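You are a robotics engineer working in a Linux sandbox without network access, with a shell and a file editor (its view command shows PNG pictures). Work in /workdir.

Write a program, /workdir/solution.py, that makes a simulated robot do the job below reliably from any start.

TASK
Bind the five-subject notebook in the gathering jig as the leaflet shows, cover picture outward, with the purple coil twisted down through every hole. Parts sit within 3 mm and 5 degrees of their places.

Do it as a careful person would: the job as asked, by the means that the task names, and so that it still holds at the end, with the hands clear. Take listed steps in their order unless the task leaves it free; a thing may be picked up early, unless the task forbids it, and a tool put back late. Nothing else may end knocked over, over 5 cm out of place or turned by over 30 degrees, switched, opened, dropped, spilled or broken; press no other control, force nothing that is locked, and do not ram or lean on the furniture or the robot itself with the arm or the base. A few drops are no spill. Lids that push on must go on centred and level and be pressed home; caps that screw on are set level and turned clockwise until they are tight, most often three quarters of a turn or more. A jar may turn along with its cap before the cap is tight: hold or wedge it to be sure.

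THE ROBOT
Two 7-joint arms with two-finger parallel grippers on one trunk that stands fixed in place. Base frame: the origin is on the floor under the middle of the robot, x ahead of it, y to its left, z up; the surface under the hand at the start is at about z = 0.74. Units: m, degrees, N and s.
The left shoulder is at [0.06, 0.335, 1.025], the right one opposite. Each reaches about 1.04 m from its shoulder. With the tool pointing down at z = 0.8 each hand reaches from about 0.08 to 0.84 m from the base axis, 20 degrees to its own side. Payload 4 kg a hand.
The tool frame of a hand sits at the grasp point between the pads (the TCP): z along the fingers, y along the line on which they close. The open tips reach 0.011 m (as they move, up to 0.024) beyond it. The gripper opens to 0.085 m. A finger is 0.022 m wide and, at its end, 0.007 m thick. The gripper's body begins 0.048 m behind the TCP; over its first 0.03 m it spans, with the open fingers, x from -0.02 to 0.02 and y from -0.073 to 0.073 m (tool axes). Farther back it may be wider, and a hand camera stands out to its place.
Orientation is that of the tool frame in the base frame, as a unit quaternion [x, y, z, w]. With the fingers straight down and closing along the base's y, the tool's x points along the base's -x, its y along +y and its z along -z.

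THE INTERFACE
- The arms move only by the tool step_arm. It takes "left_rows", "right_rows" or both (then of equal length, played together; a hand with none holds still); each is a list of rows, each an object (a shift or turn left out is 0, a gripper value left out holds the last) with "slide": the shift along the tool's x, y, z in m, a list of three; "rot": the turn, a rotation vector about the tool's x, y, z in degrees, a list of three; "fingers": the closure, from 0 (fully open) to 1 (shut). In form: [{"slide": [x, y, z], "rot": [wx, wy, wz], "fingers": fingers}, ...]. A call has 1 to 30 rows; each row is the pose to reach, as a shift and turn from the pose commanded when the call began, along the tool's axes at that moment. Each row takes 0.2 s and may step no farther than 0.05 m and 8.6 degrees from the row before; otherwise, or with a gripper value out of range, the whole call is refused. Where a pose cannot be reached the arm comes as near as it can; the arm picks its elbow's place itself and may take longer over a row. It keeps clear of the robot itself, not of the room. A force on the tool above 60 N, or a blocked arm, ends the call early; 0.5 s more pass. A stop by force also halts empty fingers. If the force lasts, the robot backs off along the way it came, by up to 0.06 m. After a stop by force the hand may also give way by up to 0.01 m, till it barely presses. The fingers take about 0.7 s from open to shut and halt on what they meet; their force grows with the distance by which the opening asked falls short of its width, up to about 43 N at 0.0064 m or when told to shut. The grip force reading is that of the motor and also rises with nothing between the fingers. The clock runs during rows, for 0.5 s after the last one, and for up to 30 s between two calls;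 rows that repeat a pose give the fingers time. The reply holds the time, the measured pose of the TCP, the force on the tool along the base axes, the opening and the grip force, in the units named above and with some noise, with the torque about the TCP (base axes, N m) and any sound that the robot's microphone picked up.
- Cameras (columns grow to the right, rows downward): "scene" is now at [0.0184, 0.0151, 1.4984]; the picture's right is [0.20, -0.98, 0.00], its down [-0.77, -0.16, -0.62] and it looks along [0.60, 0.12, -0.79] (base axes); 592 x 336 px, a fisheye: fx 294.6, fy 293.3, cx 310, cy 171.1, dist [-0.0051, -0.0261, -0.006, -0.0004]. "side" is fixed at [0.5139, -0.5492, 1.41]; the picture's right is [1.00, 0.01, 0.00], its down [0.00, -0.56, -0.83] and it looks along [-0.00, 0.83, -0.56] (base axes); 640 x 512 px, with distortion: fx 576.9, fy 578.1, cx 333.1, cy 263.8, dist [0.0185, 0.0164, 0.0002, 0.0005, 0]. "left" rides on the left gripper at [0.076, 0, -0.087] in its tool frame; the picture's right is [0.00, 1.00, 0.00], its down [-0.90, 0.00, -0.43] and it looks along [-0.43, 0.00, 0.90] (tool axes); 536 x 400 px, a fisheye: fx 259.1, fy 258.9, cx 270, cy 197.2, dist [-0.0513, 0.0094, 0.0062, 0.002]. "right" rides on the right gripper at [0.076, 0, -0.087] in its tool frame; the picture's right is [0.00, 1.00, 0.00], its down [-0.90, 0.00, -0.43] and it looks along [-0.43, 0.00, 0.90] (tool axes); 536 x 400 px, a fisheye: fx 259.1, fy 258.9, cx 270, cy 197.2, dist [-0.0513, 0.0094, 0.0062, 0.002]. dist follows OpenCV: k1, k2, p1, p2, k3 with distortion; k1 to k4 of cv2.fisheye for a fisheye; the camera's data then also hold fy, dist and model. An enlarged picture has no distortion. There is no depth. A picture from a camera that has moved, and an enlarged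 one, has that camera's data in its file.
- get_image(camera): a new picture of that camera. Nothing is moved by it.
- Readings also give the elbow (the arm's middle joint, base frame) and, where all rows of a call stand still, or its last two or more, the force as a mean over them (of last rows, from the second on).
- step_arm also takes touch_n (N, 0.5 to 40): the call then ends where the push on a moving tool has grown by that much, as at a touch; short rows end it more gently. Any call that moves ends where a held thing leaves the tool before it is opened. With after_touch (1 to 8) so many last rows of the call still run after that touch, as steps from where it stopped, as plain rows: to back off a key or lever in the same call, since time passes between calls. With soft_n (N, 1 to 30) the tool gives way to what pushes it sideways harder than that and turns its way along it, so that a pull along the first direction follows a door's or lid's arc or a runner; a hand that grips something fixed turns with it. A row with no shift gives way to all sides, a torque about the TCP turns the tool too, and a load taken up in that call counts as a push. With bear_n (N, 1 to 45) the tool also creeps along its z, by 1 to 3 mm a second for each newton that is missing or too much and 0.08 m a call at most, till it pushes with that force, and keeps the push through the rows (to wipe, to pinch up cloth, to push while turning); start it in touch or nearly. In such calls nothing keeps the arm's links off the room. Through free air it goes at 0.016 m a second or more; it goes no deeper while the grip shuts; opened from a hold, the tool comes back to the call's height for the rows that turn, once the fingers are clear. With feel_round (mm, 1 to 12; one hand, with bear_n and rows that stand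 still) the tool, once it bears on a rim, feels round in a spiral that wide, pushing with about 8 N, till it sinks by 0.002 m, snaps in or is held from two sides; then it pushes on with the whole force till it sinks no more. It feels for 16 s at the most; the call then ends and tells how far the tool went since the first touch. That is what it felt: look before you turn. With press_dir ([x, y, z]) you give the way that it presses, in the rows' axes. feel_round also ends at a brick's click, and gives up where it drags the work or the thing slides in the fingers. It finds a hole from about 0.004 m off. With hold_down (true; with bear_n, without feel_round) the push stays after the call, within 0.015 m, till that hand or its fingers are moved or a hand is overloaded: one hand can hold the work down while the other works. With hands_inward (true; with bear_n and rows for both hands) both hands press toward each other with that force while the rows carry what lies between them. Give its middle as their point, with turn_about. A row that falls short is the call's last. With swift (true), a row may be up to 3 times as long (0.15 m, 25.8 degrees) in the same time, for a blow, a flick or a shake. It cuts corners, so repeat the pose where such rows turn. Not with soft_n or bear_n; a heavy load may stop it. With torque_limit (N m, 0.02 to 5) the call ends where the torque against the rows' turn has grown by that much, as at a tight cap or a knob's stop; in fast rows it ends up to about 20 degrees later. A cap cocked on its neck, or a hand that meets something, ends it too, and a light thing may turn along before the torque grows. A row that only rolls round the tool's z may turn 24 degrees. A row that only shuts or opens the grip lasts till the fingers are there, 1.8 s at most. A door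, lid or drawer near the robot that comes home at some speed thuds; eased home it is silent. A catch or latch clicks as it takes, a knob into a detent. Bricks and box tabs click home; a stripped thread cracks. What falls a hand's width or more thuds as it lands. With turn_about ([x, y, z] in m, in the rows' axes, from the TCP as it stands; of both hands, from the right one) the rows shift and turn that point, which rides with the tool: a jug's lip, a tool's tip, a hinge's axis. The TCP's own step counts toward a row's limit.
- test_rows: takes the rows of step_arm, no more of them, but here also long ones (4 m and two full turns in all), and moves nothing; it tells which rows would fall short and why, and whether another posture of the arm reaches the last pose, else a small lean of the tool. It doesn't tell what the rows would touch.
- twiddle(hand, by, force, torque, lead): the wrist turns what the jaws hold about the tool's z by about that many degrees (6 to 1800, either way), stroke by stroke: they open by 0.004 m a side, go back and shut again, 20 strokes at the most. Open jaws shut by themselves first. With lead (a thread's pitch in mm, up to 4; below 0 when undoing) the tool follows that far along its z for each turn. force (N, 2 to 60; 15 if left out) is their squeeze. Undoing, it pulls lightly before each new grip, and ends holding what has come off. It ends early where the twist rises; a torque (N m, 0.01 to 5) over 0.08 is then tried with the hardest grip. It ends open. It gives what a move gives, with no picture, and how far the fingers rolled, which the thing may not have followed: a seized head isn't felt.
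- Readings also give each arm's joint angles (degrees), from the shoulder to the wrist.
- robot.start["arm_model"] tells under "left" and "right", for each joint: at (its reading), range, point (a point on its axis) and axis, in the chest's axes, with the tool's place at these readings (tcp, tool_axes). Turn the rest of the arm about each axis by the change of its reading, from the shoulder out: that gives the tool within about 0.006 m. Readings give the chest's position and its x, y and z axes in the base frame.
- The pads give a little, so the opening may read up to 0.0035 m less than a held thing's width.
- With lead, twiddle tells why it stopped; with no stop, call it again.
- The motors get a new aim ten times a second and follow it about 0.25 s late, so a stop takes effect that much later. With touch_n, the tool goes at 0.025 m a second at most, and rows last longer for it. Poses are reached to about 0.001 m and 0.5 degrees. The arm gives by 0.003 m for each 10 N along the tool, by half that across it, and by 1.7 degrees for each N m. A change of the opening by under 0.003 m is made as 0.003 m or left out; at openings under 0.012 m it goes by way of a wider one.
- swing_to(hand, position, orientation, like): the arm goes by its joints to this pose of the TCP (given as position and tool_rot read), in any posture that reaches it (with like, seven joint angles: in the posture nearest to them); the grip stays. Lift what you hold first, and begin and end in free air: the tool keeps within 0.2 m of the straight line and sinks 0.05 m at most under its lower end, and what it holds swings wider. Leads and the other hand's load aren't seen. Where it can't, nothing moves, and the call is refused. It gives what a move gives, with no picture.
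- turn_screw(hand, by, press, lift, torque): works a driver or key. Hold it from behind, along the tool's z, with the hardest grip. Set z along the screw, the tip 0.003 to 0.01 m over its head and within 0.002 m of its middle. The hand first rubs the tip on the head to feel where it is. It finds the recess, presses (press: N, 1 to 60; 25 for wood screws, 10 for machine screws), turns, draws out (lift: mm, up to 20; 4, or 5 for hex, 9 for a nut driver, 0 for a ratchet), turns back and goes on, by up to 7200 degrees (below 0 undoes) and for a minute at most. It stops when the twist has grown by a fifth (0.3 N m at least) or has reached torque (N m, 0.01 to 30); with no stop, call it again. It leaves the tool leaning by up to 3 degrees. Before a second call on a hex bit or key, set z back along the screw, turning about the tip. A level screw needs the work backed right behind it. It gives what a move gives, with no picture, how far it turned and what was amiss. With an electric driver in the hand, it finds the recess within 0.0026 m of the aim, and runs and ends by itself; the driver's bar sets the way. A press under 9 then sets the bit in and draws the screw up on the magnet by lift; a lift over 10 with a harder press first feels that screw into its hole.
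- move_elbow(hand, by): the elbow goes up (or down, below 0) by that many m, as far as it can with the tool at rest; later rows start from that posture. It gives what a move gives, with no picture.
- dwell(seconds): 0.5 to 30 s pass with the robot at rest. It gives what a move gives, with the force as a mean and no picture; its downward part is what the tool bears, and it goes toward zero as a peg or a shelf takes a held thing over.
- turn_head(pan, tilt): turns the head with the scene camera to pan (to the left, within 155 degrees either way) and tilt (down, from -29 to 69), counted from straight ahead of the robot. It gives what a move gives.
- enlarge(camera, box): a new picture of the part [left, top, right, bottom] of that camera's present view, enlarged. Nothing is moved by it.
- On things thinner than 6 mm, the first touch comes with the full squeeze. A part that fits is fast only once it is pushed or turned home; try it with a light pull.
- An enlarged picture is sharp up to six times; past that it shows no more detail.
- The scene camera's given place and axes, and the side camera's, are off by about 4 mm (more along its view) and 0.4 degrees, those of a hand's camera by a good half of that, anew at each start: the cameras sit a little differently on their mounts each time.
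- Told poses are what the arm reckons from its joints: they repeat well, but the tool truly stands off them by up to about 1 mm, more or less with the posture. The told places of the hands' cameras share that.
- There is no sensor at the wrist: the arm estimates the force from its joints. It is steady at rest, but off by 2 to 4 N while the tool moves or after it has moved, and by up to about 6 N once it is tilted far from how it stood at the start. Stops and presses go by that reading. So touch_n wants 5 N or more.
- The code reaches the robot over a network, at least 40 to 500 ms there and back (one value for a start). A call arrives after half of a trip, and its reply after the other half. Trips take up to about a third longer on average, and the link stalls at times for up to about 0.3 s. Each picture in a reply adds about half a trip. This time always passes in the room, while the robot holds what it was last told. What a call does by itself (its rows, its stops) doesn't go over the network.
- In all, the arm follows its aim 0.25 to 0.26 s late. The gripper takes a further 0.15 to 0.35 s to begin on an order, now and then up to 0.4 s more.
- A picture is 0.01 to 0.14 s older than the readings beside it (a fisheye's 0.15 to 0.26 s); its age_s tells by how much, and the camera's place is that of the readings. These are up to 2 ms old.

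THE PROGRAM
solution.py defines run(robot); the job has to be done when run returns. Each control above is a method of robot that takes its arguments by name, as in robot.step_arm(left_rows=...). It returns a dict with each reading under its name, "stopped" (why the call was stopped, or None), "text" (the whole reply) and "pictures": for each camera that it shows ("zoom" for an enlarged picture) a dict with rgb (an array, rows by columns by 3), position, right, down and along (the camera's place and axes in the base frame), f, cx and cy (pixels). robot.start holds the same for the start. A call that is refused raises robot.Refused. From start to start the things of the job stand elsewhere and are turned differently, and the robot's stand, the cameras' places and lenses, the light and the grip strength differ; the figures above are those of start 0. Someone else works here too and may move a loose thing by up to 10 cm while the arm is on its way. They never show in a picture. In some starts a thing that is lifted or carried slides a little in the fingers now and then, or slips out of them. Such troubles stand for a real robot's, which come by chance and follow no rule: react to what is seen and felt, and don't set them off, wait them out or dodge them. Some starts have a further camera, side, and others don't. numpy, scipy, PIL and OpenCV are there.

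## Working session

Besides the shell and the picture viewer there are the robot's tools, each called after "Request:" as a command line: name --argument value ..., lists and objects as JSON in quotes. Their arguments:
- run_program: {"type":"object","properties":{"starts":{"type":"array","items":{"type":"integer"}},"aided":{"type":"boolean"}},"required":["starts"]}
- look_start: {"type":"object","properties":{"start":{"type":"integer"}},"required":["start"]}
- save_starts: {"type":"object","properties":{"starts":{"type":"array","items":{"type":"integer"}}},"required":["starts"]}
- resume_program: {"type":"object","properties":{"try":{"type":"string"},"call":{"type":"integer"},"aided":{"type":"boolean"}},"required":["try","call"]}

Start 0 reads:
time_s: 0.0
left_position: [0.4128, 0.203, 1.0979]
left_tool_rot: [0.0, 1.0, 0.0, 0.0]
left_contact_force: [0.0, 0.0, 0.0]
left_ft_torque: [0.0, 0.0, 0.0]
left_gripper_width: 0.0852
left_gripper_force: 0.1
left_joint angles: [-4.4, 10.4, -29.3, 86.8, 5.1, 84.1, 154.9]
left_elbow: [0.1321, 0.3421, 1.439]
right_position: [0.4502, -0.092, 1.0468]
right_tool_rot: [0.0, 1.0, 0.0, 0.0]
right_contact_force: [0.0, 0.0, 0.0]
right_ft_torque: [0.0, 0.0, 0.0]
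right_gripper_width: 0.0852
right_gripper_force: 0.1
right_joint angles: [16.2, 22.5, -22.7, 80.0, 8.6, 79.2, 141.1]
right_elbow: [0.2139, -0.2908, 1.414]
chest position: [0.0001, -0.0001, 1.0248]
chest axes: [[1.0, -0.0002, 0.0], [0.0002, 1.0, 0.0], [0.0, 0.0, 1.0]]
head pan, tilt: [11.5, 51.9]
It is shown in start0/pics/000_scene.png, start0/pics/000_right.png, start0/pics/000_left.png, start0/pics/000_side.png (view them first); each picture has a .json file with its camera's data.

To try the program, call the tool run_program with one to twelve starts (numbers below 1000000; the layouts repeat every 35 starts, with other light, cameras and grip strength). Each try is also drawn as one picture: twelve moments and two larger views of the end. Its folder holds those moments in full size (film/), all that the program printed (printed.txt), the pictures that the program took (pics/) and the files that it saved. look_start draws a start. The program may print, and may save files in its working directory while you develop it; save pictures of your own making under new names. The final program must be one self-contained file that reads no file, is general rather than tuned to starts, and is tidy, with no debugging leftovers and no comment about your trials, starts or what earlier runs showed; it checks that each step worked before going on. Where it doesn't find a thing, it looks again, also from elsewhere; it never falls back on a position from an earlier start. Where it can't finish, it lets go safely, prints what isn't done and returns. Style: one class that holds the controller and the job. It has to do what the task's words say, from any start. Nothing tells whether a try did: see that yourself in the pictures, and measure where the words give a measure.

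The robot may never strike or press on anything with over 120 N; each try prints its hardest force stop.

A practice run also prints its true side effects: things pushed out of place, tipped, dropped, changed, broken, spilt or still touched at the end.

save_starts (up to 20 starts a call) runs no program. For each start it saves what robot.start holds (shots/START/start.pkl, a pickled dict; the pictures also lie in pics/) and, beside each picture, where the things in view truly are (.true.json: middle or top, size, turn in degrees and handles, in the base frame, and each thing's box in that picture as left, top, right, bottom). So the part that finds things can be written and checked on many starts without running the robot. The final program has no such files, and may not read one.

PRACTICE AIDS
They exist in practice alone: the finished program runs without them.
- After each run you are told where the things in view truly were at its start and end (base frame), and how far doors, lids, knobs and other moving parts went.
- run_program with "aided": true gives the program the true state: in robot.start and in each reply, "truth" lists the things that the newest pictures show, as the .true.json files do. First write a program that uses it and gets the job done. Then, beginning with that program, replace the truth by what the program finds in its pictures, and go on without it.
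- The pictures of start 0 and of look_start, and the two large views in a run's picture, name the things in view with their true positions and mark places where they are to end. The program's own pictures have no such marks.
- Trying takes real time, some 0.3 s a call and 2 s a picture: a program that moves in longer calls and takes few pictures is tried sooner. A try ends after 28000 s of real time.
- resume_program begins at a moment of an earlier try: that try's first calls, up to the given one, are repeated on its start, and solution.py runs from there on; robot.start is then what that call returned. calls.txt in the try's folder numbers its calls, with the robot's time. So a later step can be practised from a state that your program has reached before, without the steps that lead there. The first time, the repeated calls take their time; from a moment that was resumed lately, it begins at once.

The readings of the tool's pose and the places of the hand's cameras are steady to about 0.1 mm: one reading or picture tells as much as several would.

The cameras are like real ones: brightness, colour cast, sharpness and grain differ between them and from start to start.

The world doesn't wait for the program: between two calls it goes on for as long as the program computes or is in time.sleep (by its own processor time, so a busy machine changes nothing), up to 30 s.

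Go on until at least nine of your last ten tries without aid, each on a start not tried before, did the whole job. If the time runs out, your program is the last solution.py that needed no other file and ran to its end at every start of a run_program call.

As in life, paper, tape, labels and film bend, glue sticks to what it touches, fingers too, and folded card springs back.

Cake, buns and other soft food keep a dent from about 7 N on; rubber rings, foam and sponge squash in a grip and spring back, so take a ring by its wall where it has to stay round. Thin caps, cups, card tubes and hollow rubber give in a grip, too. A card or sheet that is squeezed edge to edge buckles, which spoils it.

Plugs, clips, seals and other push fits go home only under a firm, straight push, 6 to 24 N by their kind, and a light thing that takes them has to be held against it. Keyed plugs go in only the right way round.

```bash
cd /workdir; ls -laR . | head -100; cat start0/pics/*.json | head -100; nproc; free -g
```

```text
.:
total 16
drwxr-xr-x  4 agent agent 4096 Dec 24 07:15 .
drwxr-xr-x 22 root  root  4096 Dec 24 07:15 ..
drwxr-xr-x  2 agent agent 4096 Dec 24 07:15 pics
drwxr-xr-x  3 agent agent 4096 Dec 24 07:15 start0

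./pics:
total 8
drwxr-xr-x 2 agent agent 4096 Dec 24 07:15 .
drwxr-xr-x 4 agent agent 4096 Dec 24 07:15 ..

./start0:
total 12
drwxr-xr-x 3 agent agent 4096 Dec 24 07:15 .
drwxr-xr-x 4 agent agent 4096 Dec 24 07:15 ..
drwxr-xr-x 2 agent agent 4096 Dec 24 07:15 pics

./start0/pics:
total 1400
drwxr-xr-x 2 agent agent   4096 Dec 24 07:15 .
drwxr-xr-x 3 agent agent   4096 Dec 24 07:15 ..
-rw-r--r-- 1 agent agent    270 Jan  1  1970 000_left.json
-rw-r--r-- 1 agent agent 341755 Jan  1  1970 000_left.png
-rw-r--r-- 1 agent agent    271 Jan  1  1970 000_right.json
-rw-r--r-- 1 agent agent 358387 Jan  1  1970 000_right.png
-rw-r--r-- 1 agent agent    276 Jan  1  1970 000_scene.json
-rw-r--r-- 1 agent agent 301952 Jan  1  1970 000_scene.png
-rw-r--r-- 1 agent agent    269 Jan  1  1970 000_side.json
-rw-r--r-- 1 agent agent 397784 Jan  1  1970 000_side.png
{"position": [0.3368, 0.2024, 1.1858], "right": [0.0001, 1.0, 0.0007], "down": [0.9022, -0.0004, 0.4314], "along": [0.4314, 0.0005, -0.9022], "f": 259.1, "cx": 270.0, "cy": 197.2, "fy": 258.9, "dist": [-0.0513, 0.0094, 0.0062, 0.002], "model": "fisheye", "age_s": 0.213}{"position": [0.3749, -0.0924, 1.1336], "right": [-0.0004, 1.0, 0.0002], "down": [0.9026, 0.0003, 0.4306], "along": [0.4306, 0.0004, -0.9026], "f": 259.1, "cx": 270.0, "cy": 197.2, "fy": 258.9, "dist": [-0.0513, 0.0094, 0.0062, 0.002], "model": "fisheye", "age_s": 0.187}{"position": [0.0184, 0.0151, 1.4984], "right": [0.1987, -0.9801, 0.0], "down": [-0.7716, -0.1564, -0.6166], "along": [0.6043, 0.1225, -0.7873], "f": 294.6, "cx": 310.0, "cy": 171.1, "fy": 293.3, "dist": [-0.0051, -0.0261, -0.006, -0.0004], "model": "fisheye", "age_s": 0.219}{"position": [0.5139, -0.5492, 1.41], "right": [1.0, 0.0054, 0.0], "down": [0.003, -0.5552, -0.8317], "along": [-0.0045, 0.8317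, -0.5552], "f": 576.9, "cx": 333.1, "cy": 263.8, "fy": 578.1, "dist": [0.0185, 0.0164, 0.0002, 0.0005, 0], "model": "radial", "age_s": 0.072}2
               total        used        free      shared  buff/cache   available
Mem:               3           0           3           0           0           3
Swap:              0           0           0
```

View /workdir/start0/pics/000_scene.png

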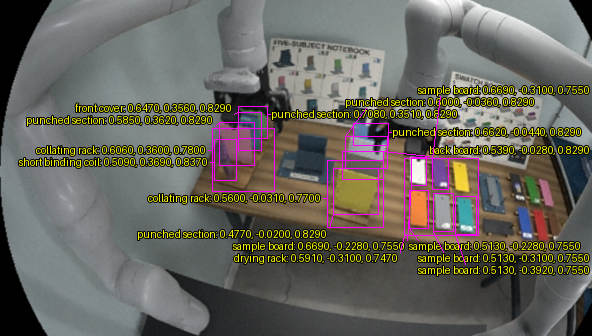

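View /workdir/start0/pics/000_right.png

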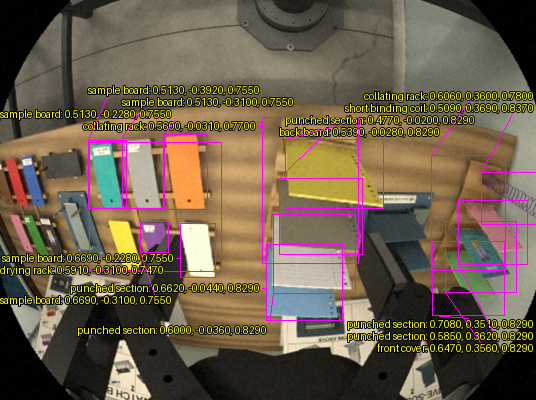

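View /workdir/start0/pics/000_left.png

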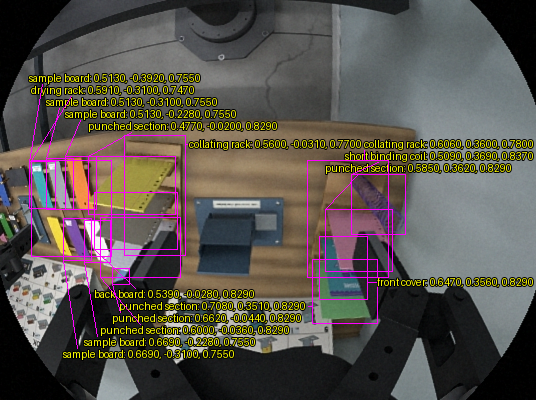

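View /workdir/start0/pics/000_side.png

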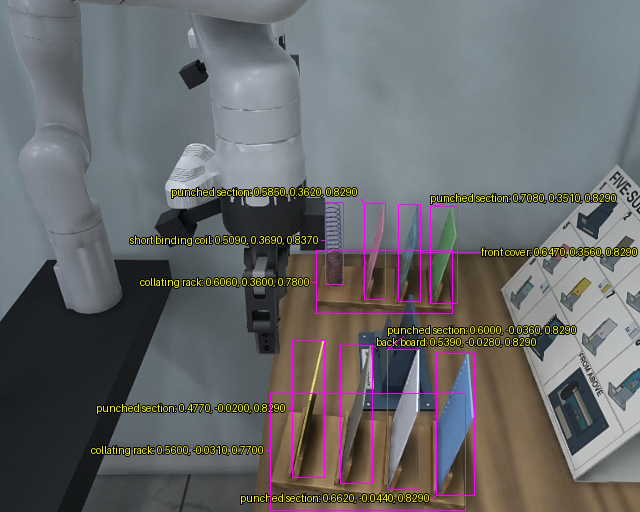

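Request:
save_starts --starts '[0,1,2,3,4,5,6,7,8,9,10,11,12,13,14,15,16,17,18,19]'

```text
shots/0: start.pkl, pics/000_scene.true.json, pics/000_right.true.json, pics/000_left.true.json, pics/000_side.true.json
shots/1: start.pkl, pics/000_scene.true.json, pics/000_right.true.json, pics/000_left.true.json, pics/000_side.true.json
shots/2: start.pkl, pics/000_scene.true.json, pics/000_right.true.json, pics/000_left.true.json, pics/000_side.true.json
shots/3: start.pkl, pics/000_scene.true.json, pics/000_right.true.json, pics/000_left.true.json, pics/000_side.true.json
shots/4: start.pkl, pics/000_scene.true.json, pics/000_right.true.json, pics/000_left.true.json, pics/000_side.true.json
shots/5: start.pkl, pics/000_scene.true.json, pics/000_right.true.json, pics/000_left.true.json, pics/000_side.true.json
shots/6: start.pkl, pics/000_scene.true.json, pics/000_right.true.json, pics/000_left.true.json, pics/000_side.true.json
shots/7: start.pkl, pics/000_scene.true.json, pics/000_right.true.json, pics/000_left.true.json, pics/000_side.true.json
shots/8: start.pkl, pics/000_scene.true.json, pics/000_right.true.json, pics/000_left.true.json, pics/000_side.true.json
shots/9: start.pkl, pics/000_scene.true.json, pics/000_right.true.json, pics/000_left.true.json, pics/000_side.true.json
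shots/10: start.pkl, pics/000_scene.true.json, pics/000_right.true.json, pics/000_left.true.json, pics/000_side.true.json
shots/11: start.pkl, pics/000_scene.true.json, pics/000_right.true.json, pics/000_left.true.json, pics/000_side.true.json
shots/12: start.pkl, pics/000_scene.true.json, pics/000_right.true.json, pics/000_left.true.json, pics/000_side.true.json
shots/13: start.pkl, pics/000_scene.true.json, pics/000_right.true.json, pics/000_left.true.json, pics/000_side.true.json
shots/14: start.pkl, pics/000_scene.true.json, pics/000_right.true.json, pics/000_left.true.json, pics/000_side.true.json
shots/15: start.pkl, pics/000_scene.true.json, pics/000_right.true.json, pics/000_left.true.json, pics/000_side.true.json
shots/16: start.pkl, pics/000_scene.true.json, pics/000_right.true.json, pics/000_left.true.json, pics/000_side.true.json
shots/17: start.pkl, pics/000_scene.true.json, pics/000_right.true.json, pics/000_left.true.json, pics/000_side.true.json
shots/18: start.pkl, pics/000_scene.true.json, pics/000_right.true.json, pics/000_left.true.json, pics/000_side.true.json
shots/19: start.pkl, pics/000_scene.true.json, pics/000_right.true.json, pics/000_left.true.json, pics/000_side.true.json
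```

```bash
cd /workdir; ls -R shots | head -40; cat shots/0/pics/*scene*.true.json; python3 -c "
import pickle
d=pickle.load(open('shots/0/start.pkl','rb'))
for k,v in d.items():
    if k!='pictures': print(k, v)
print({k:{kk:(vv if kk!='rgb' else vv.shape) for kk,vv in v.items()} for k,v in d['pictures'].items()})
"; python3 -V; pip list 2>/dev/null
```

```text
shots:
0
1
10
11
12
13
14
15
16
17
18
19
2
3
4
5
6
7
8
9

shots/0:
pics
start.pkl

shots/0/pics:
000_left.json
000_left.png
000_left.true.json
000_right.json
000_right.png
000_right.true.json
000_scene.json
000_scene.png
000_scene.true.json
000_side.json
000_side.png
000_side.true.json

{"time_s": 0.0, "things": [{"name": "back board", "centre": [0.539, -0.028, 0.829], "size": [0.105, 0.148, 0.002], "yaw": -98.0, "tilt": 80, "foot_top_z": [0.756, 0.902], "box": [342, 151, 383, 179]}, {"name": "punched section", "centre": [0.708, 0.351, 0.829], "size": [0.105, 0.148, 0.002], "yaw": -95.0, "tilt": 80, "foot_top_z": [0.756, 0.902], "box": [238, 106, 267, 138]}, {"name": "punched section", "centre": [0.662, -0.044, 0.829], "size": [0.105, 0.148, 0.002], "yaw": -98.0, "tilt": 80, "foot_top_z": [0.756, 0.902], "box": [353, 123, 388, 145]}, {"name": "punched section", "centre": [0.585, 0.362, 0.829], "size": [0.105, 0.148, 0.002], "yaw": -95.0, "tilt": 80, "foot_top_z": [0.756, 0.902], "box": [219, 122, 254, 165]}, {"name": "punched section", "centre": [0.477, -0.02, 0.829], "size": [0.105, 0.148, 0.002], "yaw": -98.0, "tilt": 80, "foot_top_z": [0.756, 0.902], "box": [333, 168, 378, 214]}, {"name": "punched section", "centre": [0.6, -0.036, 0.829], "size": [0.105, 0.148, 0.002], "yaw": -98.0, "tilt": 80, "foot_top_z": [0.756, 0.902], "box": [345, 136, 387, 168]}, {"name": "front cover", "centre": [0.647, 0.356, 0.829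], "size": [0.105, 0.148, 0.002], "yaw": -95.0, "tilt": 80, "foot_top_z": [0.756, 0.902], "box": [238, 112, 261, 150]}, {"name": "short binding coil", "centre": [0.509, 0.369, 0.837], "size": [0.03, 0.171, 0.03], "yaw": -95.0, "tilt": 92, "foot_top_z": [0.751, 0.923], "box": [214, 139, 236, 180]}, {"name": "collating rack", "centre": [0.56, -0.031, 0.77], "size": [0.12, 0.25, 0.06], "yaw": -98.0, "tilt": 0, "foot_top_z": [0.74, 0.8], "box": [327, 160, 383, 227]}, {"name": "sample board", "centre": [0.513, -0.228, 0.755], "size": [0.052, 0.125, 0.002], "yaw": -90.0, "tilt": 0, "foot_top_z": [0.754, 0.756], "box": [409, 190, 428, 228]}, {"name": "sample board", "centre": [0.513, -0.31, 0.755], "size": [0.052, 0.125, 0.002], "yaw": -90.0, "tilt": 0, "foot_top_z": [0.754, 0.756], "box": [433, 193, 453, 231]}, {"name": "sample board", "centre": [0.669, -0.228, 0.755], "size": [0.052, 0.125, 0.002], "yaw": -91.0, "tilt": 0, "foot_top_z": [0.754, 0.756], "box": [411, 157, 426, 185]}, {"name": "drying rack", "centre": [0.591, -0.31, 0.747], "size": [0.24, 0.25, 0.014], "yaw": -90.0, "tilt": 0, "foot_top_z": [0.74, 0.754], "box": [404, 158, 478, 235]}, {"name": "sample board", "centre": [0.513, -0.392, 0.755], "size": [0.052, 0.125, 0.002], "yaw": -91.0, "tilt": 0, "foot_top_z": [0.754, 0.756], "box": [455, 196, 476, 234]}, {"name": "sample board", "centre": [0.669, -0.31, 0.755], "size": [0.052, 0.125, 0.002], "yaw": -89.0, "tilt": 0, "foot_top_z": [0.754, 0.756], "box": [432, 158, 448, 189]}, {"name": "collating rack", "centre": [0.606, 0.36, 0.78], "size": [0.12, 0.25, 0.08], "yaw": -95.0, "tilt": 0, "foot_top_z": [0.74, 0.82], "box": [212, 128, 274, 191]}]}stopped None
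text time_s: 0.0
left_position: [0.4128, 0.203, 1.0979]
left_tool_rot: [0.0, 1.0, 0.0, 0.0]
left_contact_force: [0.0, 0.0, 0.0]
left_ft_torque: [0.0, 0.0, 0.0]
left_gripper_width: 0.0852
left_gripper_force: 0.1
left_joint angles: [-4.4, 10.4, -29.3, 86.8, 5.1, 84.1, 154.9]
left_elbow: [0.1321, 0.3421, 1.439]
right_position: [0.4502, -0.092, 1.0468]
right_tool_rot: [0.0, 1.0, 0.0, 0.0]
right_contact_force: [0.0, 0.0, 0.0]
right_ft_torque: [0.0, 0.0, 0.0]
right_gripper_width: 0.0852
right_gripper_force: 0.1
right_joint angles: [16.2, 22.5, -22.7, 80.0, 8.6, 79.2, 141.1]
right_elbow: [0.2139, -0.2908, 1.414]
chest position: [0.0001, -0.0001, 1.0248]
chest axes: [[1.0, -0.0002, 0.0], [0.0002, 1.0, 0.0], [0.0, 0.0, 1.0]]
head pan, tilt: [11.5, 51.9]
time_s 0.0
left_position [0.4128, 0.203, 1.0979]
left_tool_rot [0.0, 1.0, 0.0, 0.0]
left_contact_force [0.0, 0.0, 0.0]
left_ft_torque [0.0, 0.0, 0.0]
left_gripper_width 0.0852
left_gripper_force 0.1
left_joint angles [-4.4, 10.4, -29.3, 86.8, 5.1, 84.1, 154.9]
left_elbow [0.1321, 0.3421, 1.439]
right_position [0.4502, -0.092, 1.0468]
right_tool_rot [0.0, 1.0, 0.0, 0.0]
right_contact_force [0.0, 0.0, 0.0]
right_ft_torque [0.0, 0.0, 0.0]
right_gripper_width 0.0852
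right_gripper_force 0.1
right_joint angles [16.2, 22.5, -22.7, 80.0, 8.6, 79.2, 141.1]
right_elbow [0.2139, -0.2908, 1.414]
chest position [0.0001, -0.0001, 1.0248]
chest axes [[1.0, -0.0002, 0.0], [0.0002, 1.0, 0.0], [0.0, 0.0, 1.0]]
head pan, tilt [11.5, 51.9]
arm_model {'left': {'at': [-4.36, 10.39, -29.33, 86.82, 5.12, 84.1, 154.94], 'range': [[-175.0, 175.0], [-126.0, 126.0], [-175.0, 175.0], [2.0, 145.0], [-175.0, 175.0], [-117.0, 117.0], [-175.0, 175.0]], 'point': [[0.06, 0.33, -0.1284], [0.0596, 0.3354, 0.0], [0.097, 0.3446, 0.2069], [0.1322, 0.3417, 0.4144], [0.3173, 0.248, 0.3936], [0.4126, 0.2032, 0.3828], [0.4126, 0.2031, 0.2153]], 'axis': [[0.0, 0.0, -1.0], [-0.0761, 0.9971, 0.0], [0.1799, 0.0137, 0.9836], [0.4141, 0.9059, -0.0884], [0.9009, -0.4218, -0.1025], [0.4241, 0.9056, 0.0004], [0.0004, 0.0003, -1.0]], 'slides': [False, False, False, False, False, False, False], 'tcp': [0.4127, 0.2031, 0.0733], 'tool_axes': [[-1.0, 0.0006, -0.0004], [0.0006, 1.0, 0.0003], [0.0004, 0.0003, -1.0]]}, 'right': {'at': [16.19, 22.51, -22.68, 79.98, 8.63, 79.23, 141.08], 'range': [[-175.0, 175.0], [-126.0, 126.0], [-175.0, 175.0], [2.0, 145.0], [-175.0, 175.0], [-117.0, 117.0], [-175.0, 175.0]], 'point': [[0.06, -0.33, -0.1284], [0.0615, -0.3352, 0.0], [0.1406, -0.3188, 0.1943], [0.2142, -0.2914, 0.3896], [0.3696, -0.1577, 0.3516], [0.4505, -0.0922, 0.3317], [0.4503, -0.092, 0.1643]], 'axis': [[0.0, 0.0, 1.0], [-0.2788, 0.9604, 0.0], [-0.3677, -0.1067, -0.9238], [-0.5993, 0.7868, 0.1476], [-0.7642, -0.6172, 0.1872], [-0.6283, 0.778, 0.0003], [0.0004, 0.0, 1.0]], 'slides': [False, False, False, False, False, False, False], 'tcp': [0.4502, -0.092, 0.0222], 'tool_axes': [[-1.0, -0.0001, 0.0004], [-0.0001, 1.0, 0.0], [-0.0004, 0.0, -1.0]]}}
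{'scene': {'position': array([0.0184, 0.0151, 1.4984]), 'right': array([ 0.1987, -0.9801,  0.    ]), 'down': array([-0.7716, -0.1564, -0.6166]), 'along': array([ 0.6043,  0.1225, -0.7873]), 'f': 294.6, 'cx': 310.0, 'cy': 171.1, 'fy': 293.3, 'dist': array([-0.0051, -0.0261, -0.006 , -0.0004]), 'model': 'fisheye', 'age_s': 0.219, 'rgb': (336, 592, 3)}, 'right': {'position': array([ 0.3749, -0.0924,  1.1336]), 'right': array([-4.e-04,  1.e+00,  2.e-04]), 'down': array([9.026e-01, 3.000e-04, 4.306e-01]), 'along': array([ 4.306e-01,  4.000e-04, -9.026e-01]), 'f': 259.1, 'cx': 270.0, 'cy': 197.2, 'fy': 258.9, 'dist': array([-0.0513,  0.0094,  0.0062,  0.002 ]), 'model': 'fisheye', 'age_s': 0.187, 'rgb': (400, 536, 3)}, 'left': {'position': array([0.3368, 0.2024, 1.1858]), 'right': array([1.e-04, 1.e+00, 7.e-04]), 'down': array([ 9.022e-01, -4.000e-04,  4.314e-01]), 'along': array([ 4.314e-01,  5.000e-04, -9.022e-01]), 'f': 259.1, 'cx': 270.0, 'cy': 197.2, 'fy': 258.9, 'dist': array([-0.0513,  0.0094,  0.0062,  0.002 ]), 'model': 'fisheye', 'age_s': 0.213, 'rgb': (400, 536, 3)}, 'side': {'position': array([ 0.5139, -0.5492,  1.41  ]), 'right': array([1.    , 0.0054, 0.    ]), 'down': array([ 0.003 , -0.5552, -0.8317]), 'along': array([-0.0045,  0.8317, -0.5552]), 'f': 576.9, 'cx': 333.1, 'cy': 263.8, 'fy': 578.1, 'dist': array([0.0185, 0.0164, 0.0002, 0.0005, 0.    ]), 'model': 'radial', 'age_s': 0.072, 'rgb': (512, 640, 3)}}
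Python 3.13.15
```

```bash
cd /workdir; python3 -c "
import cv2, numpy, scipy, PIL; print(cv2.__version__, numpy.__version__, scipy.__version__, PIL.__version__)
try:
  import matplotlib; print('mpl')
except Exception as e: print(e)
"
mkdir -p tools v
cat > tools/mont.py <<'E'
import sys, cv2, numpy as np
def mont(files, cols, out, scale=1.0, labels=None):
    ims=[cv2.imread(f) if isinstance(f,str) else f for f in files]
    ims=[cv2.resize(i,None,fx=scale,fy=scale,interpolation=cv2.INTER_CUBIC if scale>1 else cv2.INTER_AREA) for i in ims]
    h=max(i.shape[0] for i in ims); w=max(i.shape[1] for i in ims)
    rows=(len(ims)+cols-1)//cols
    M=np.zeros((rows*h,cols*w,3),np.uint8)
    for k,i in enumerate(ims):
        r,c=divmod(k,cols); M[r*h:r*h+i.shape[0],c*w:c*w+i.shape[1]]=i
        lab=labels[k] if labels else (files[k][-28:] if isinstance(files[k],str) else '')
        cv2.putText(M,lab,(c*w+3,r*h+14),0,0.45,(0,255,255),1)
    cv2.imwrite(out,M)
if __name__=='__main__':
    mont(sys.argv[4:],int(sys.argv[2]),sys.argv[1],float(sys.argv[3]))
E
python3 tools/mont.py v/a.png 3 1 shots/{0,1,2,3,4,5,6,7,8,9,10,11}/pics/000_scene.png
python3 - <<'E'
import json,glob,pickle
for s in range(20):
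    th={}
    for f in glob.glob(f'/workdir/shots/{s}/pics/*.true.json'):
        for t in json.load(open(f))['things']:
            th[(t['name'],tuple(t['centre']))]=t
    d=pickle.load(open(f'/workdir/shots/{s}/start.pkl','rb'))
    print('---',s,d['left_position'],d['right_position'],d['head pan, tilt'],list(d['pictures']), d['chest position'])
    for k,t in sorted(th.items()):
        if 'sample' in k[0]: continue
        print('  ',t['name'],t['centre'],t['size'],t['yaw'],t['tilt'],t['foot_top_z'])
E
```

```text
4.12.0 2.3.5 1.16.1 12.3.0
No module named 'matplotlib'
--- 0 [0.4128, 0.203, 1.0979] [0.4502, -0.092, 1.0468] [11.5, 51.9] ['scene', 'right', 'left', 'side'] [0.0001, -0.0001, 1.0248]
   back board [0.539, -0.028, 0.829] [0.105, 0.148, 0.002] -98.0 80 [0.756, 0.902]
   collating rack [0.56, -0.031, 0.77] [0.12, 0.25, 0.06] -98.0 0 [0.74, 0.8]
   collating rack [0.606, 0.36, 0.78] [0.12, 0.25, 0.08] -95.0 0 [0.74, 0.82]
   drying rack [0.591, -0.31, 0.747] [0.24, 0.25, 0.014] -90.0 0 [0.74, 0.754]
   front cover [0.647, 0.356, 0.829] [0.105, 0.148, 0.002] -95.0 80 [0.756, 0.902]
   punched section [0.477, -0.02, 0.829] [0.105, 0.148, 0.002] -98.0 80 [0.756, 0.902]
   punched section [0.585, 0.362, 0.829] [0.105, 0.148, 0.002] -95.0 80 [0.756, 0.902]
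   punched section [0.6, -0.036, 0.829] [0.105, 0.148, 0.002] -98.0 80 [0.756, 0.902]
   punched section [0.662, -0.044, 0.829] [0.105, 0.148, 0.002] -98.0 80 [0.756, 0.902]
   punched section [0.708, 0.351, 0.829] [0.105, 0.148, 0.002] -95.0 80 [0.756, 0.902]
   short binding coil [0.509, 0.369, 0.837] [0.03, 0.171, 0.03] -95.0 92 [0.751, 0.923]
--- 1 [0.3769, 0.2633, 1.1367] [0.455, -0.0663, 1.117] [16.3, 45.8] ['scene', 'right', 'left', 'side'] [0.0, 0.0001, 1.0249]
   back board [0.597, 0.011, 0.829] [0.105, 0.148, 0.002] -106.0 80 [0.756, 0.902]
   collating rack [0.617, 0.005, 0.77] [0.12, 0.25, 0.06] -106.0 0 [0.74, 0.8]
   front cover [0.669, 0.422, 0.829] [0.105, 0.148, 0.002] -59.0 80 [0.756, 0.902]
   punched section [0.537, 0.028, 0.829] [0.105, 0.148, 0.002] -106.0 80 [0.756, 0.902]
   punched section [0.616, 0.39, 0.829] [0.105, 0.148, 0.002] -59.0 80 [0.756, 0.902]
   punched section [0.656, -0.006, 0.829] [0.105, 0.148, 0.002] -106.0 80 [0.756, 0.902]
   punched section [0.716, -0.023, 0.829] [0.105, 0.148, 0.002] -106.0 80 [0.756, 0.902]
   punched section [0.722, 0.453, 0.829] [0.105, 0.148, 0.002] -59.0 80 [0.756, 0.902]
   short binding coil [0.551, 0.351, 0.837] [0.03, 0.171, 0.03] -59.0 92 [0.751, 0.923]
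--- 2 [0.4229, 0.1802, 1.1014] [0.4285, -0.1666, 1.1073] [32.5, 26.7] ['scene', 'right', 'left', 'side'] [-0.0002, -0.0, 1.0249]
   back board [0.661, -0.08, 0.829] [0.105, 0.148, 0.002] -105.0 80 [0.756, 0.902]
   collating rack [0.611, 0.363, 0.78] [0.12, 0.25, 0.08] -96.0 0 [0.74, 0.82]
   collating rack [0.681, -0.085, 0.77] [0.12, 0.25, 0.06] -105.0 0 [0.74, 0.8]
   drying rack [0.641, -0.31, 0.747] [0.24, 0.25, 0.014] -90.0 0 [0.74, 0.754]
   front cover [0.652, 0.359, 0.829] [0.105, 0.148, 0.002] -96.0 80 [0.756, 0.902]
   punched section [0.59, 0.366, 0.829] [0.105, 0.148, 0.002] -96.0 80 [0.756, 0.902]
   punched section [0.6, -0.064, 0.829] [0.105, 0.148, 0.002] -105.0 80 [0.756, 0.902]
   punched section [0.713, 0.353, 0.829] [0.105, 0.148, 0.002] -96.0 80 [0.756, 0.902]
   punched section [0.72, -0.095, 0.829] [0.105, 0.148, 0.002] -105.0 80 [0.756, 0.902]
   punched section [0.78, -0.111, 0.829] [0.105, 0.148, 0.002] -105.0 80 [0.756, 0.902]
   short binding coil [0.514, 0.374, 0.837] [0.03, 0.171, 0.03] -96.0 92 [0.751, 0.923]
--- 3 [0.4844, 0.2466, 1.0574] [0.4448, -0.1185, 1.076] [-7.8, 48.8] ['scene', 'right', 'left', 'side'] [-0.0002, -0.0001, 1.0246]
   back board [0.607, -0.021, 0.829] [0.105, 0.148, 0.002] -90.0 80 [0.756, 0.902]
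   collating rack [0.585, 0.387, 0.78] [0.12, 0.25, 0.08] -95.0 0 [0.74, 0.82]
   collating rack [0.628, -0.022, 0.77] [0.12, 0.25, 0.06] -90.0 0 [0.74, 0.8]
   drying rack [0.591, -0.26, 0.747] [0.24, 0.25, 0.014] -90.0 0 [0.74, 0.754]
   front cover [0.626, 0.384, 0.829] [0.105, 0.148, 0.002] -95.0 80 [0.756, 0.902]
   punched section [0.545, -0.021, 0.829] [0.105, 0.148, 0.002] -90.0 80 [0.756, 0.902]
   punched section [0.564, 0.389, 0.829] [0.105, 0.148, 0.002] -95.0 80 [0.756, 0.902]
   punched section [0.669, -0.022, 0.829] [0.105, 0.148, 0.002] -90.0 80 [0.756, 0.902]
   punched section [0.688, 0.379, 0.829] [0.105, 0.148, 0.002] -95.0 80 [0.756, 0.902]
   punched section [0.731, -0.022, 0.829] [0.105, 0.148, 0.002] -90.0 80 [0.756, 0.902]
   short binding coil [0.489, 0.395, 0.837] [0.03, 0.171, 0.03] -95.0 92 [0.751, 0.923]
--- 4 [0.4988, 0.2157, 1.0565] [0.4417, -0.1256, 1.049] [23.5, 48.6] ['scene', 'right', 'left', 'side'] [-0.0001, 0.0002, 1.0251]
   back board [0.632, -0.105, 0.829] [0.105, 0.148, 0.002] -93.0 80 [0.756, 0.902]
   collating rack [0.618, 0.346, 0.78] [0.12, 0.25, 0.08] -107.0 0 [0.74, 0.82]
   collating rack [0.653, -0.106, 0.77] [0.12, 0.25, 0.06] -93.0 0 [0.74, 0.8]
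   drying rack [0.591, -0.31, 0.747] [0.24, 0.25, 0.014] -90.0 0 [0.74, 0.754]
   front cover [0.657, 0.334, 0.829] [0.105, 0.148, 0.002] -108.0 80 [0.756, 0.902]
   punched section [0.57, -0.102, 0.829] [0.105, 0.148, 0.002] -93.0 80 [0.756, 0.902]
   punched section [0.598, 0.352, 0.829] [0.105, 0.148, 0.002] -107.0 80 [0.756, 0.902]
   punched section [0.694, -0.108, 0.829] [0.105, 0.148, 0.002] -93.0 80 [0.756, 0.902]
   punched section [0.716, 0.315, 0.829] [0.105, 0.148, 0.002] -107.0 80 [0.756, 0.902]
   punched section [0.756, -0.111, 0.829] [0.105, 0.148, 0.002] -93.0 80 [0.756, 0.902]
   short binding coil [0.525, 0.375, 0.837] [0.03, 0.171, 0.03] -108.0 92 [0.751, 0.923]
--- 5 [0.4497, 0.4368, 1.0968] [0.3682, -0.0771, 1.1311] [33.1, 67.6] ['scene', 'right', 'left', 'side'] [-0.0001, 0.0001, 1.0248]
   back board [0.567, 0.05, 0.829] [0.105, 0.148, 0.002] -74.0 80 [0.756, 0.902]
   collating rack [0.612, 0.46, 0.78] [0.12, 0.25, 0.08] -82.0 0 [0.74, 0.82]
   front cover [0.653, 0.466, 0.829] [0.105, 0.148, 0.002] -82.0 80 [0.756, 0.902]
   punched section [0.507, 0.033, 0.829] [0.105, 0.148, 0.002] -74.0 80 [0.756, 0.902]
   punched section [0.591, 0.457, 0.829] [0.105, 0.148, 0.002] -82.0 80 [0.756, 0.902]
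   punched section [0.626, 0.067, 0.829] [0.105, 0.148, 0.002] -74.0 80 [0.756, 0.902]
   punched section [0.686, 0.085, 0.829] [0.105, 0.148, 0.002] -74.0 80 [0.756, 0.902]
   punched section [0.714, 0.475, 0.829] [0.105, 0.148, 0.002] -82.0 80 [0.756, 0.902]
   short binding coil [0.516, 0.445, 0.837] [0.03, 0.171, 0.03] -82.0 92 [0.751, 0.923]
--- 6 [0.4818, 0.2496, 1.0426] [0.4485, -0.0998, 1.0639] [7.6, 38.2] ['scene', 'right', 'left', 'side'] [-0.0001, -0.0001, 1.0248]
   back board [0.565, -0.041, 0.829] [0.105, 0.148, 0.002] -82.0 80 [0.756, 0.902]
   collating rack [0.518, 0.372, 0.78] [0.12, 0.25, 0.08] -81.0 0 [0.74, 0.82]
   collating rack [0.586, -0.038, 0.77] [0.12, 0.25, 0.06] -82.0 0 [0.74, 0.8]
   drying rack [0.541, -0.26, 0.747] [0.24, 0.25, 0.014] -90.0 0 [0.74, 0.754]
   front cover [0.559, 0.379, 0.829] [0.105, 0.148, 0.002] -81.0 80 [0.756, 0.902]
   punched section [0.497, 0.369, 0.829] [0.105, 0.148, 0.002] -81.0 80 [0.756, 0.902]
   punched section [0.504, -0.05, 0.829] [0.105, 0.148, 0.002] -82.0 80 [0.756, 0.902]
   punched section [0.619, 0.389, 0.829] [0.105, 0.148, 0.002] -81.0 80 [0.756, 0.902]
   punched section [0.627, -0.032, 0.829] [0.105, 0.148, 0.002] -82.0 80 [0.756, 0.902]
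   punched section [0.688, -0.024, 0.829] [0.105, 0.148, 0.002] -82.0 80 [0.756, 0.902]
   short binding coil [0.422, 0.357, 0.837] [0.03, 0.171, 0.03] -81.0 92 [0.751, 0.923]
--- 7 [0.4431, 0.3142, 1.0985] [0.4531, -0.0796, 1.0532] [-7.4, 58.0] ['scene', 'right', 'left', 'side'] [0.0001, -0.0, 1.0247]
   back board [0.483, -0.037, 0.829] [0.105, 0.148, 0.002] -89.0 80 [0.756, 0.902]
   collating rack [0.504, -0.036, 0.77] [0.12, 0.25, 0.06] -89.0 0 [0.74, 0.8]
   collating rack [0.59, 0.322, 0.78] [0.12, 0.25, 0.08] -102.0 0 [0.74, 0.82]
   drying rack [0.541, -0.31, 0.747] [0.24, 0.25, 0.014] -90.0 0 [0.74, 0.754]
   front cover [0.63, 0.314, 0.829] [0.105, 0.148, 0.002] -102.0 80 [0.756, 0.902]
   punched section [0.421, -0.037, 0.829] [0.105, 0.148, 0.002] -89.0 80 [0.756, 0.902]
   punched section [0.545, -0.036, 0.829] [0.105, 0.148, 0.002] -89.0 80 [0.756, 0.902]
   punched section [0.569, 0.327, 0.829] [0.105, 0.148, 0.002] -102.0 80 [0.756, 0.902]
   punched section [0.607, -0.035, 0.829] [0.105, 0.148, 0.002] -89.0 80 [0.756, 0.902]
   punched section [0.69, 0.301, 0.829] [0.105, 0.148, 0.002] -102.0 80 [0.756, 0.902]
   short binding coil [0.495, 0.342, 0.837] [0.03, 0.171, 0.03] -102.0 92 [0.751, 0.923]
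--- 8 [0.4867, 0.3382, 1.0473] [0.4293, -0.1649, 1.1287] [30.5, 55.1] ['scene', 'right', 'left', 'side'] [-0.0001, 0.0002, 1.0249]
   back board [0.552, -0.036, 0.829] [0.105, 0.148, 0.002] -87.0 80 [0.756, 0.902]
   collating rack [0.573, -0.035, 0.77] [0.12, 0.25, 0.06] -87.0 0 [0.74, 0.8]
   collating rack [0.645, 0.321, 0.78] [0.12, 0.25, 0.08] -81.0 0 [0.74, 0.82]
   drying rack [0.591, -0.31, 0.747] [0.24, 0.25, 0.014] -90.0 0 [0.74, 0.754]
   front cover [0.686, 0.327, 0.829] [0.105, 0.148, 0.002] -81.0 80 [0.756, 0.902]
   punched section [0.49, -0.04, 0.829] [0.105, 0.148, 0.002] -87.0 80 [0.756, 0.902]
   punched section [0.614, -0.032, 0.829] [0.105, 0.148, 0.002] -87.0 80 [0.756, 0.902]
   punched section [0.624, 0.318, 0.829] [0.105, 0.148, 0.002] -81.0 80 [0.756, 0.902]
   punched section [0.676, -0.029, 0.829] [0.105, 0.148, 0.002] -87.0 80 [0.756, 0.902]
   punched section [0.747, 0.337, 0.829] [0.105, 0.148, 0.002] -81.0 80 [0.756, 0.902]
   short binding coil [0.549, 0.307, 0.837] [0.03, 0.171, 0.03] -82.0 92 [0.751, 0.923]
--- 9 [0.4597, 0.2899, 1.0601] [0.4536, -0.0754, 1.0384] [30.4, 32.8] ['scene', 'right', 'left', 'side'] [0.0, -0.0001, 1.0248]
   back board [0.571, 0.011, 0.829] [0.105, 0.148, 0.002] -81.0 80 [0.756, 0.902]
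   collating rack [0.566, 0.466, 0.78] [0.12, 0.25, 0.08] -105.0 0 [0.74, 0.82]
   collating rack [0.592, 0.014, 0.77] [0.12, 0.25, 0.06] -81.0 0 [0.74, 0.8]
   drying rack [0.541, -0.21, 0.747] [0.24, 0.25, 0.014] -90.0 0 [0.74, 0.754]
   front cover [0.606, 0.456, 0.829] [0.105, 0.148, 0.002] -105.0 80 [0.756, 0.902]
   punched section [0.509, 0.002, 0.829] [0.105, 0.148, 0.002] -81.0 80 [0.756, 0.902]
   punched section [0.546, 0.472, 0.829] [0.105, 0.148, 0.002] -105.0 80 [0.756, 0.902]
   punched section [0.632, 0.021, 0.829] [0.105, 0.148, 0.002] -81.0 80 [0.756, 0.902]
   punched section [0.665, 0.439, 0.829] [0.105, 0.148, 0.002] -105.0 80 [0.756, 0.902]
   punched section [0.693, 0.03, 0.829] [0.105, 0.148, 0.002] -81.0 80 [0.756, 0.902]
   short binding coil [0.472, 0.491, 0.837] [0.03, 0.171, 0.03] -105.0 92 [0.751, 0.923]
--- 10 [0.4787, 0.2571, 1.0821] [0.4469, -0.1082, 1.0776] [11.2, 52.5] ['scene', 'right', 'left', 'side'] [-0.0002, 0.0001, 1.0248]
   back board [0.555, -0.065, 0.829] [0.105, 0.148, 0.002] -82.0 80 [0.756, 0.902]
   collating rack [0.576, -0.062, 0.77] [0.12, 0.25, 0.06] -82.0 0 [0.74, 0.8]
   collating rack [0.636, 0.337, 0.78] [0.12, 0.25, 0.08] -100.0 0 [0.74, 0.82]
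   drying rack [0.591, -0.31, 0.747] [0.24, 0.25, 0.014] -90.0 0 [0.74, 0.754]
   front cover [0.676, 0.33, 0.829] [0.105, 0.148, 0.002] -100.0 80 [0.756, 0.902]
   punched section [0.493, -0.074, 0.829] [0.105, 0.148, 0.002] -82.0 80 [0.756, 0.902]
   punched section [0.615, 0.341, 0.829] [0.105, 0.148, 0.002] -100.0 80 [0.756, 0.902]
   punched section [0.616, -0.056, 0.829] [0.105, 0.148, 0.002] -82.0 80 [0.756, 0.902]
   punched section [0.677, -0.047, 0.829] [0.105, 0.148, 0.002] -82.0 80 [0.756, 0.902]
   punched section [0.737, 0.319, 0.829] [0.105, 0.148, 0.002] -100.0 80 [0.756, 0.902]
   short binding coil [0.54, 0.355, 0.837] [0.03, 0.171, 0.03] -100.0 92 [0.751, 0.923]
--- 11 [0.4331, 0.3274, 1.1457] [0.4529, -0.0803, 1.1008] [20.8, 43.4] ['scene', 'right', 'left', 'side'] [0.0001, -0.0, 1.0249]
   back board [0.62, -0.02, 0.829] [0.105, 0.148, 0.002] -63.0 80 [0.756, 0.902]
   collating rack [0.638, -0.01, 0.77] [0.12, 0.25, 0.06] -63.0 0 [0.74, 0.8]
   drying rack [0.641, -0.26, 0.747] [0.24, 0.25, 0.014] -90.0 0 [0.74, 0.754]
   front cover [0.696, 0.376, 0.829] [0.105, 0.148, 0.002] -111.0 80 [0.756, 0.902]
   punched section [0.564, -0.048, 0.829] [0.105, 0.148, 0.002] -63.0 80 [0.756, 0.902]
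   punched section [0.638, 0.398, 0.829] [0.105, 0.148, 0.002] -111.0 80 [0.756, 0.902]
   punched section [0.675, 0.008, 0.829] [0.105, 0.148, 0.002] -63.0 80 [0.756, 0.902]
   punched section [0.73, 0.037, 0.829] [0.105, 0.148, 0.002] -63.0 80 [0.756, 0.902]
   punched section [0.753, 0.354, 0.829] [0.105, 0.148, 0.002] -111.0 80 [0.756, 0.902]
   short binding coil [0.567, 0.425, 0.837] [0.03, 0.171, 0.03] -111.0 92 [0.751, 0.923]
--- 12 [0.4147, 0.1988, 1.0753] [0.4329, -0.1555, 1.0539] [21.9, 27.1] ['scene', 'right', 'left', 'side'] [0.0002, -0.0001, 1.0247]
   back board [0.599, -0.074, 0.829] [0.105, 0.148, 0.002] -106.0 80 [0.756, 0.902]
   collating rack [0.619, -0.08, 0.77] [0.12, 0.25, 0.06] -106.0 0 [0.74, 0.8]
   collating rack [0.661, 0.346, 0.78] [0.12, 0.25, 0.08] -105.0 0 [0.74, 0.82]
   drying rack [0.641, -0.31, 0.747] [0.24, 0.25, 0.014] -90.0 0 [0.74, 0.754]
   front cover [0.701, 0.335, 0.829] [0.105, 0.148, 0.002] -105.0 80 [0.756, 0.902]
   punched section [0.539, -0.057, 0.829] [0.105, 0.148, 0.002] -106.0 80 [0.756, 0.902]
   punched section [0.641, 0.351, 0.829] [0.105, 0.148, 0.002] -105.0 80 [0.756, 0.902]
   punched section [0.659, -0.091, 0.829] [0.105, 0.148, 0.002] -106.0 80 [0.756, 0.902]
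   punched section [0.718, -0.108, 0.829] [0.105, 0.148, 0.002] -106.0 80 [0.756, 0.902]
   punched section [0.76, 0.318, 0.829] [0.105, 0.148, 0.002] -105.0 80 [0.756, 0.902]
   short binding coil [0.568, 0.371, 0.837] [0.03, 0.171, 0.03] -105.0 92 [0.751, 0.923]
--- 13 [0.4986, 0.3606, 1.0999] [0.3755, -0.0221, 1.1326] [12.1, 39.6] ['scene', 'right', 'left', 'side'] [0.0002, -0.0001, 1.0248]
   back board [0.564, 0.053, 0.829] [0.105, 0.148, 0.002] -69.0 80 [0.756, 0.902]
   collating rack [0.583, 0.45, 0.78] [0.12, 0.25, 0.08] -83.0 0 [0.74, 0.82]
   collating rack [0.584, 0.061, 0.77] [0.12, 0.25, 0.06] -69.0 0 [0.74, 0.8]
   front cover [0.624, 0.455, 0.829] [0.105, 0.148, 0.002] -83.0 80 [0.756, 0.902]
   punched section [0.506, 0.031, 0.829] [0.105, 0.148, 0.002] -69.0 80 [0.756, 0.902]
   punched section [0.562, 0.448, 0.829] [0.105, 0.148, 0.002] -83.0 80 [0.756, 0.902]
   punched section [0.622, 0.076, 0.829] [0.105, 0.148, 0.002] -69.0 80 [0.756, 0.902]
   punched section [0.68, 0.098, 0.829] [0.105, 0.148, 0.002] -69.0 80 [0.756, 0.902]
   punched section [0.685, 0.463, 0.829] [0.105, 0.148, 0.002] -83.0 80 [0.756, 0.902]
   short binding coil [0.487, 0.439, 0.837] [0.03, 0.171, 0.03] -83.0 92 [0.751, 0.923]
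--- 14 [0.4519, 0.3026, 1.0866] [0.4489, -0.1028, 1.0679] [7.8, 53.4] ['scene', 'right', 'left', 'side'] [-0.0, 0.0, 1.0249]
   back board [0.58, -0.034, 0.829] [0.105, 0.148, 0.002] -102.0 80 [0.756, 0.902]
   collating rack [0.552, 0.414, 0.78] [0.12, 0.25, 0.08] -68.0 0 [0.74, 0.82]
   collating rack [0.6, -0.038, 0.77] [0.12, 0.25, 0.06] -102.0 0 [0.74, 0.8]
   drying rack [0.541, -0.26, 0.747] [0.24, 0.25, 0.014] -90.0 0 [0.74, 0.754]
   front cover [0.59, 0.429, 0.829] [0.105, 0.148, 0.002] -68.0 80 [0.756, 0.902]
   punched section [0.519, -0.021, 0.829] [0.105, 0.148, 0.002] -102.0 80 [0.756, 0.902]
   punched section [0.532, 0.406, 0.829] [0.105, 0.148, 0.002] -68.0 80 [0.756, 0.902]
   punched section [0.64, -0.046, 0.829] [0.105, 0.148, 0.002] -102.0 80 [0.756, 0.902]
   punched section [0.647, 0.452, 0.829] [0.105, 0.148, 0.002] -68.0 80 [0.756, 0.902]
   punched section [0.701, -0.059, 0.829] [0.105, 0.148, 0.002] -102.0 80 [0.756, 0.902]
   short binding coil [0.462, 0.377, 0.837] [0.03, 0.171, 0.03] -68.0 92 [0.751, 0.923]
--- 15 [0.4443, 0.3137, 1.1173] [0.4379, -0.1409, 1.0527] [17.2, 43.1] ['scene', 'right', 'left', 'side'] [-0.0001, -0.0002, 1.0249]
   back board [0.565, -0.031, 0.829] [0.105, 0.148, 0.002] -71.0 80 [0.756, 0.902]
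   collating rack [0.568, 0.382, 0.78] [0.12, 0.25, 0.08] -75.0 0 [0.74, 0.82]
   collating rack [0.585, -0.024, 0.77] [0.12, 0.25, 0.06] -71.0 0 [0.74, 0.8]
   drying rack [0.541, -0.26, 0.747] [0.24, 0.25, 0.014] -90.0 0 [0.74, 0.754]
   front cover [0.608, 0.392, 0.829] [0.105, 0.148, 0.002] -75.0 80 [0.756, 0.902]
   punched section [0.506, -0.052, 0.829] [0.105, 0.148, 0.002] -71.0 80 [0.756, 0.902]
   punched section [0.547, 0.377, 0.829] [0.105, 0.148, 0.002] -75.0 80 [0.756, 0.902]
   punched section [0.623, -0.011, 0.829] [0.105, 0.148, 0.002] -71.0 80 [0.756, 0.902]
   punched section [0.667, 0.408, 0.829] [0.105, 0.148, 0.002] -75.0 80 [0.756, 0.902]
   punched section [0.681, 0.01, 0.829] [0.105, 0.148, 0.002] -71.0 80 [0.756, 0.902]
   short binding coil [0.474, 0.357, 0.837] [0.03, 0.171, 0.03] -76.0 92 [0.751, 0.923]
--- 16 [0.4107, 0.3564, 1.0988] [0.375, -0.0326, 1.1364] [13.3, 41.8] ['scene', 'right', 'left', 'side'] [0.0001, -0.0003, 1.0247]
   back board [0.534, -0.007, 0.829] [0.105, 0.148, 0.002] -87.0 80 [0.756, 0.902]
   collating rack [0.555, -0.006, 0.77] [0.12, 0.25, 0.06] -87.0 0 [0.74, 0.8]
   collating rack [0.589, 0.446, 0.78] [0.12, 0.25, 0.08] -78.0 0 [0.74, 0.82]
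   front cover [0.629, 0.455, 0.829] [0.105, 0.148, 0.002] -78.0 80 [0.756, 0.902]
   punched section [0.472, -0.009, 0.829] [0.105, 0.148, 0.002] -87.0 80 [0.756, 0.902]
   punched section [0.568, 0.442, 0.829] [0.105, 0.148, 0.002] -78.0 80 [0.756, 0.902]
   punched section [0.596, -0.004, 0.829] [0.105, 0.148, 0.002] -87.0 80 [0.756, 0.902]
   punched section [0.658, -0.001, 0.829] [0.105, 0.148, 0.002] -87.0 80 [0.756, 0.902]
   punched section [0.689, 0.468, 0.829] [0.105, 0.148, 0.002] -78.0 80 [0.756, 0.902]
   short binding coil [0.494, 0.426, 0.837] [0.03, 0.171, 0.03] -78.0 92 [0.751, 0.923]
--- 17 [0.3789, 0.2605, 1.1276] [0.4667, -0.5762, 1.0168] [6.8, 41.2] ['scene', 'right', 'left', 'side'] [-0.0, -0.0, 1.0248]
   back board [0.595, 0.027, 0.829] [0.105, 0.148, 0.002] -101.0 80 [0.756, 0.902]
   back cover [0.533, -0.47, 0.774] [0.052, 0.125, 0.039] 180.0 0 [0.754, 0.793]
   cover rest [0.533, -0.47, 0.747] [0.09, 0.06, 0.014] -90.0 0 [0.74, 0.754]
   drying rack [0.641, -0.68, 0.747] [0.24, 0.25, 0.014] -90.0 0 [0.74, 0.754]
   front cover [0.652, 0.415, 0.829] [0.105, 0.148, 0.002] -100.0 80 [0.756, 0.902]
   punched section [0.533, 0.039, 0.829] [0.105, 0.148, 0.002] -101.0 80 [0.756, 0.902]
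   punched section [0.59, 0.426, 0.829] [0.105, 0.148, 0.002] -100.0 80 [0.756, 0.902]
   punched section [0.655, 0.015, 0.829] [0.105, 0.148, 0.002] -101.0 80 [0.756, 0.902]
   punched section [0.712, 0.404, 0.829] [0.105, 0.148, 0.002] -100.0 80 [0.756, 0.902]
   punched section [0.716, 0.003, 0.829] [0.105, 0.148, 0.002] -101.0 80 [0.756, 0.902]
   short binding coil [0.515, 0.439, 0.837] [0.03, 0.171, 0.03] -100.0 92 [0.751, 0.923]
   title cover [0.719, -0.598, 0.755] [0.052, 0.125, 0.002] -90.0 0 [0.754, 0.756]
--- 18 [0.4136, 0.2007, 1.1452] [0.3695, -0.0699, 1.1382] [13.2, 50.5] ['scene', 'right', 'left', 'side'] [-0.0001, -0.0001, 1.0249]
   back board [0.656, -0.047, 0.829] [0.105, 0.148, 0.002] -80.0 80 [0.756, 0.902]
   front cover [0.654, 0.392, 0.829] [0.105, 0.148, 0.002] -81.0 80 [0.756, 0.902]
   punched section [0.593, 0.382, 0.829] [0.105, 0.148, 0.002] -81.0 80 [0.756, 0.902]
   punched section [0.594, -0.058, 0.829] [0.105, 0.148, 0.002] -80.0 80 [0.756, 0.902]
   punched section [0.715, 0.402, 0.829] [0.105, 0.148, 0.002] -81.0 80 [0.756, 0.902]
   punched section [0.717, -0.037, 0.829] [0.105, 0.148, 0.002] -80.0 80 [0.756, 0.902]
   punched section [0.778, -0.027, 0.829] [0.105, 0.148, 0.002] -80.0 80 [0.756, 0.902]
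   short binding coil [0.518, 0.37, 0.837] [0.03, 0.171, 0.03] -81.0 92 [0.751, 0.923]
--- 19 [0.4715, 0.2705, 1.0823] [0.4411, -0.1302, 1.0892] [3.6, 51.8] ['scene', 'right', 'left', 'side'] [0.0001, 0.0, 1.0249]
   back board [0.627, -0.059, 0.829] [0.105, 0.148, 0.002] -75.0 80 [0.756, 0.902]
   collating rack [0.647, -0.054, 0.77] [0.12, 0.25, 0.06] -75.0 0 [0.74, 0.8]
   collating rack [0.65, 0.374, 0.78] [0.12, 0.25, 0.08] -85.0 0 [0.74, 0.82]
   drying rack [0.591, -0.31, 0.747] [0.24, 0.25, 0.014] -90.0 0 [0.74, 0.754]
   front cover [0.691, 0.377, 0.829] [0.105, 0.148, 0.002] -85.0 80 [0.756, 0.902]
   punched section [0.567, -0.075, 0.829] [0.105, 0.148, 0.002] -75.0 80 [0.756, 0.902]
   punched section [0.629, 0.372, 0.829] [0.105, 0.148, 0.002] -85.0 80 [0.756, 0.902]
   punched section [0.687, -0.044, 0.829] [0.105, 0.148, 0.002] -75.0 80 [0.756, 0.902]
   punched section [0.747, -0.028, 0.829] [0.105, 0.148, 0.002] -75.0 80 [0.756, 0.902]
   punched section [0.752, 0.383, 0.829] [0.105, 0.148, 0.002] -85.0 80 [0.756, 0.902]
   short binding coil [0.553, 0.366, 0.837] [0.03, 0.171, 0.03] -85.0 92 [0.751, 0.923]
```

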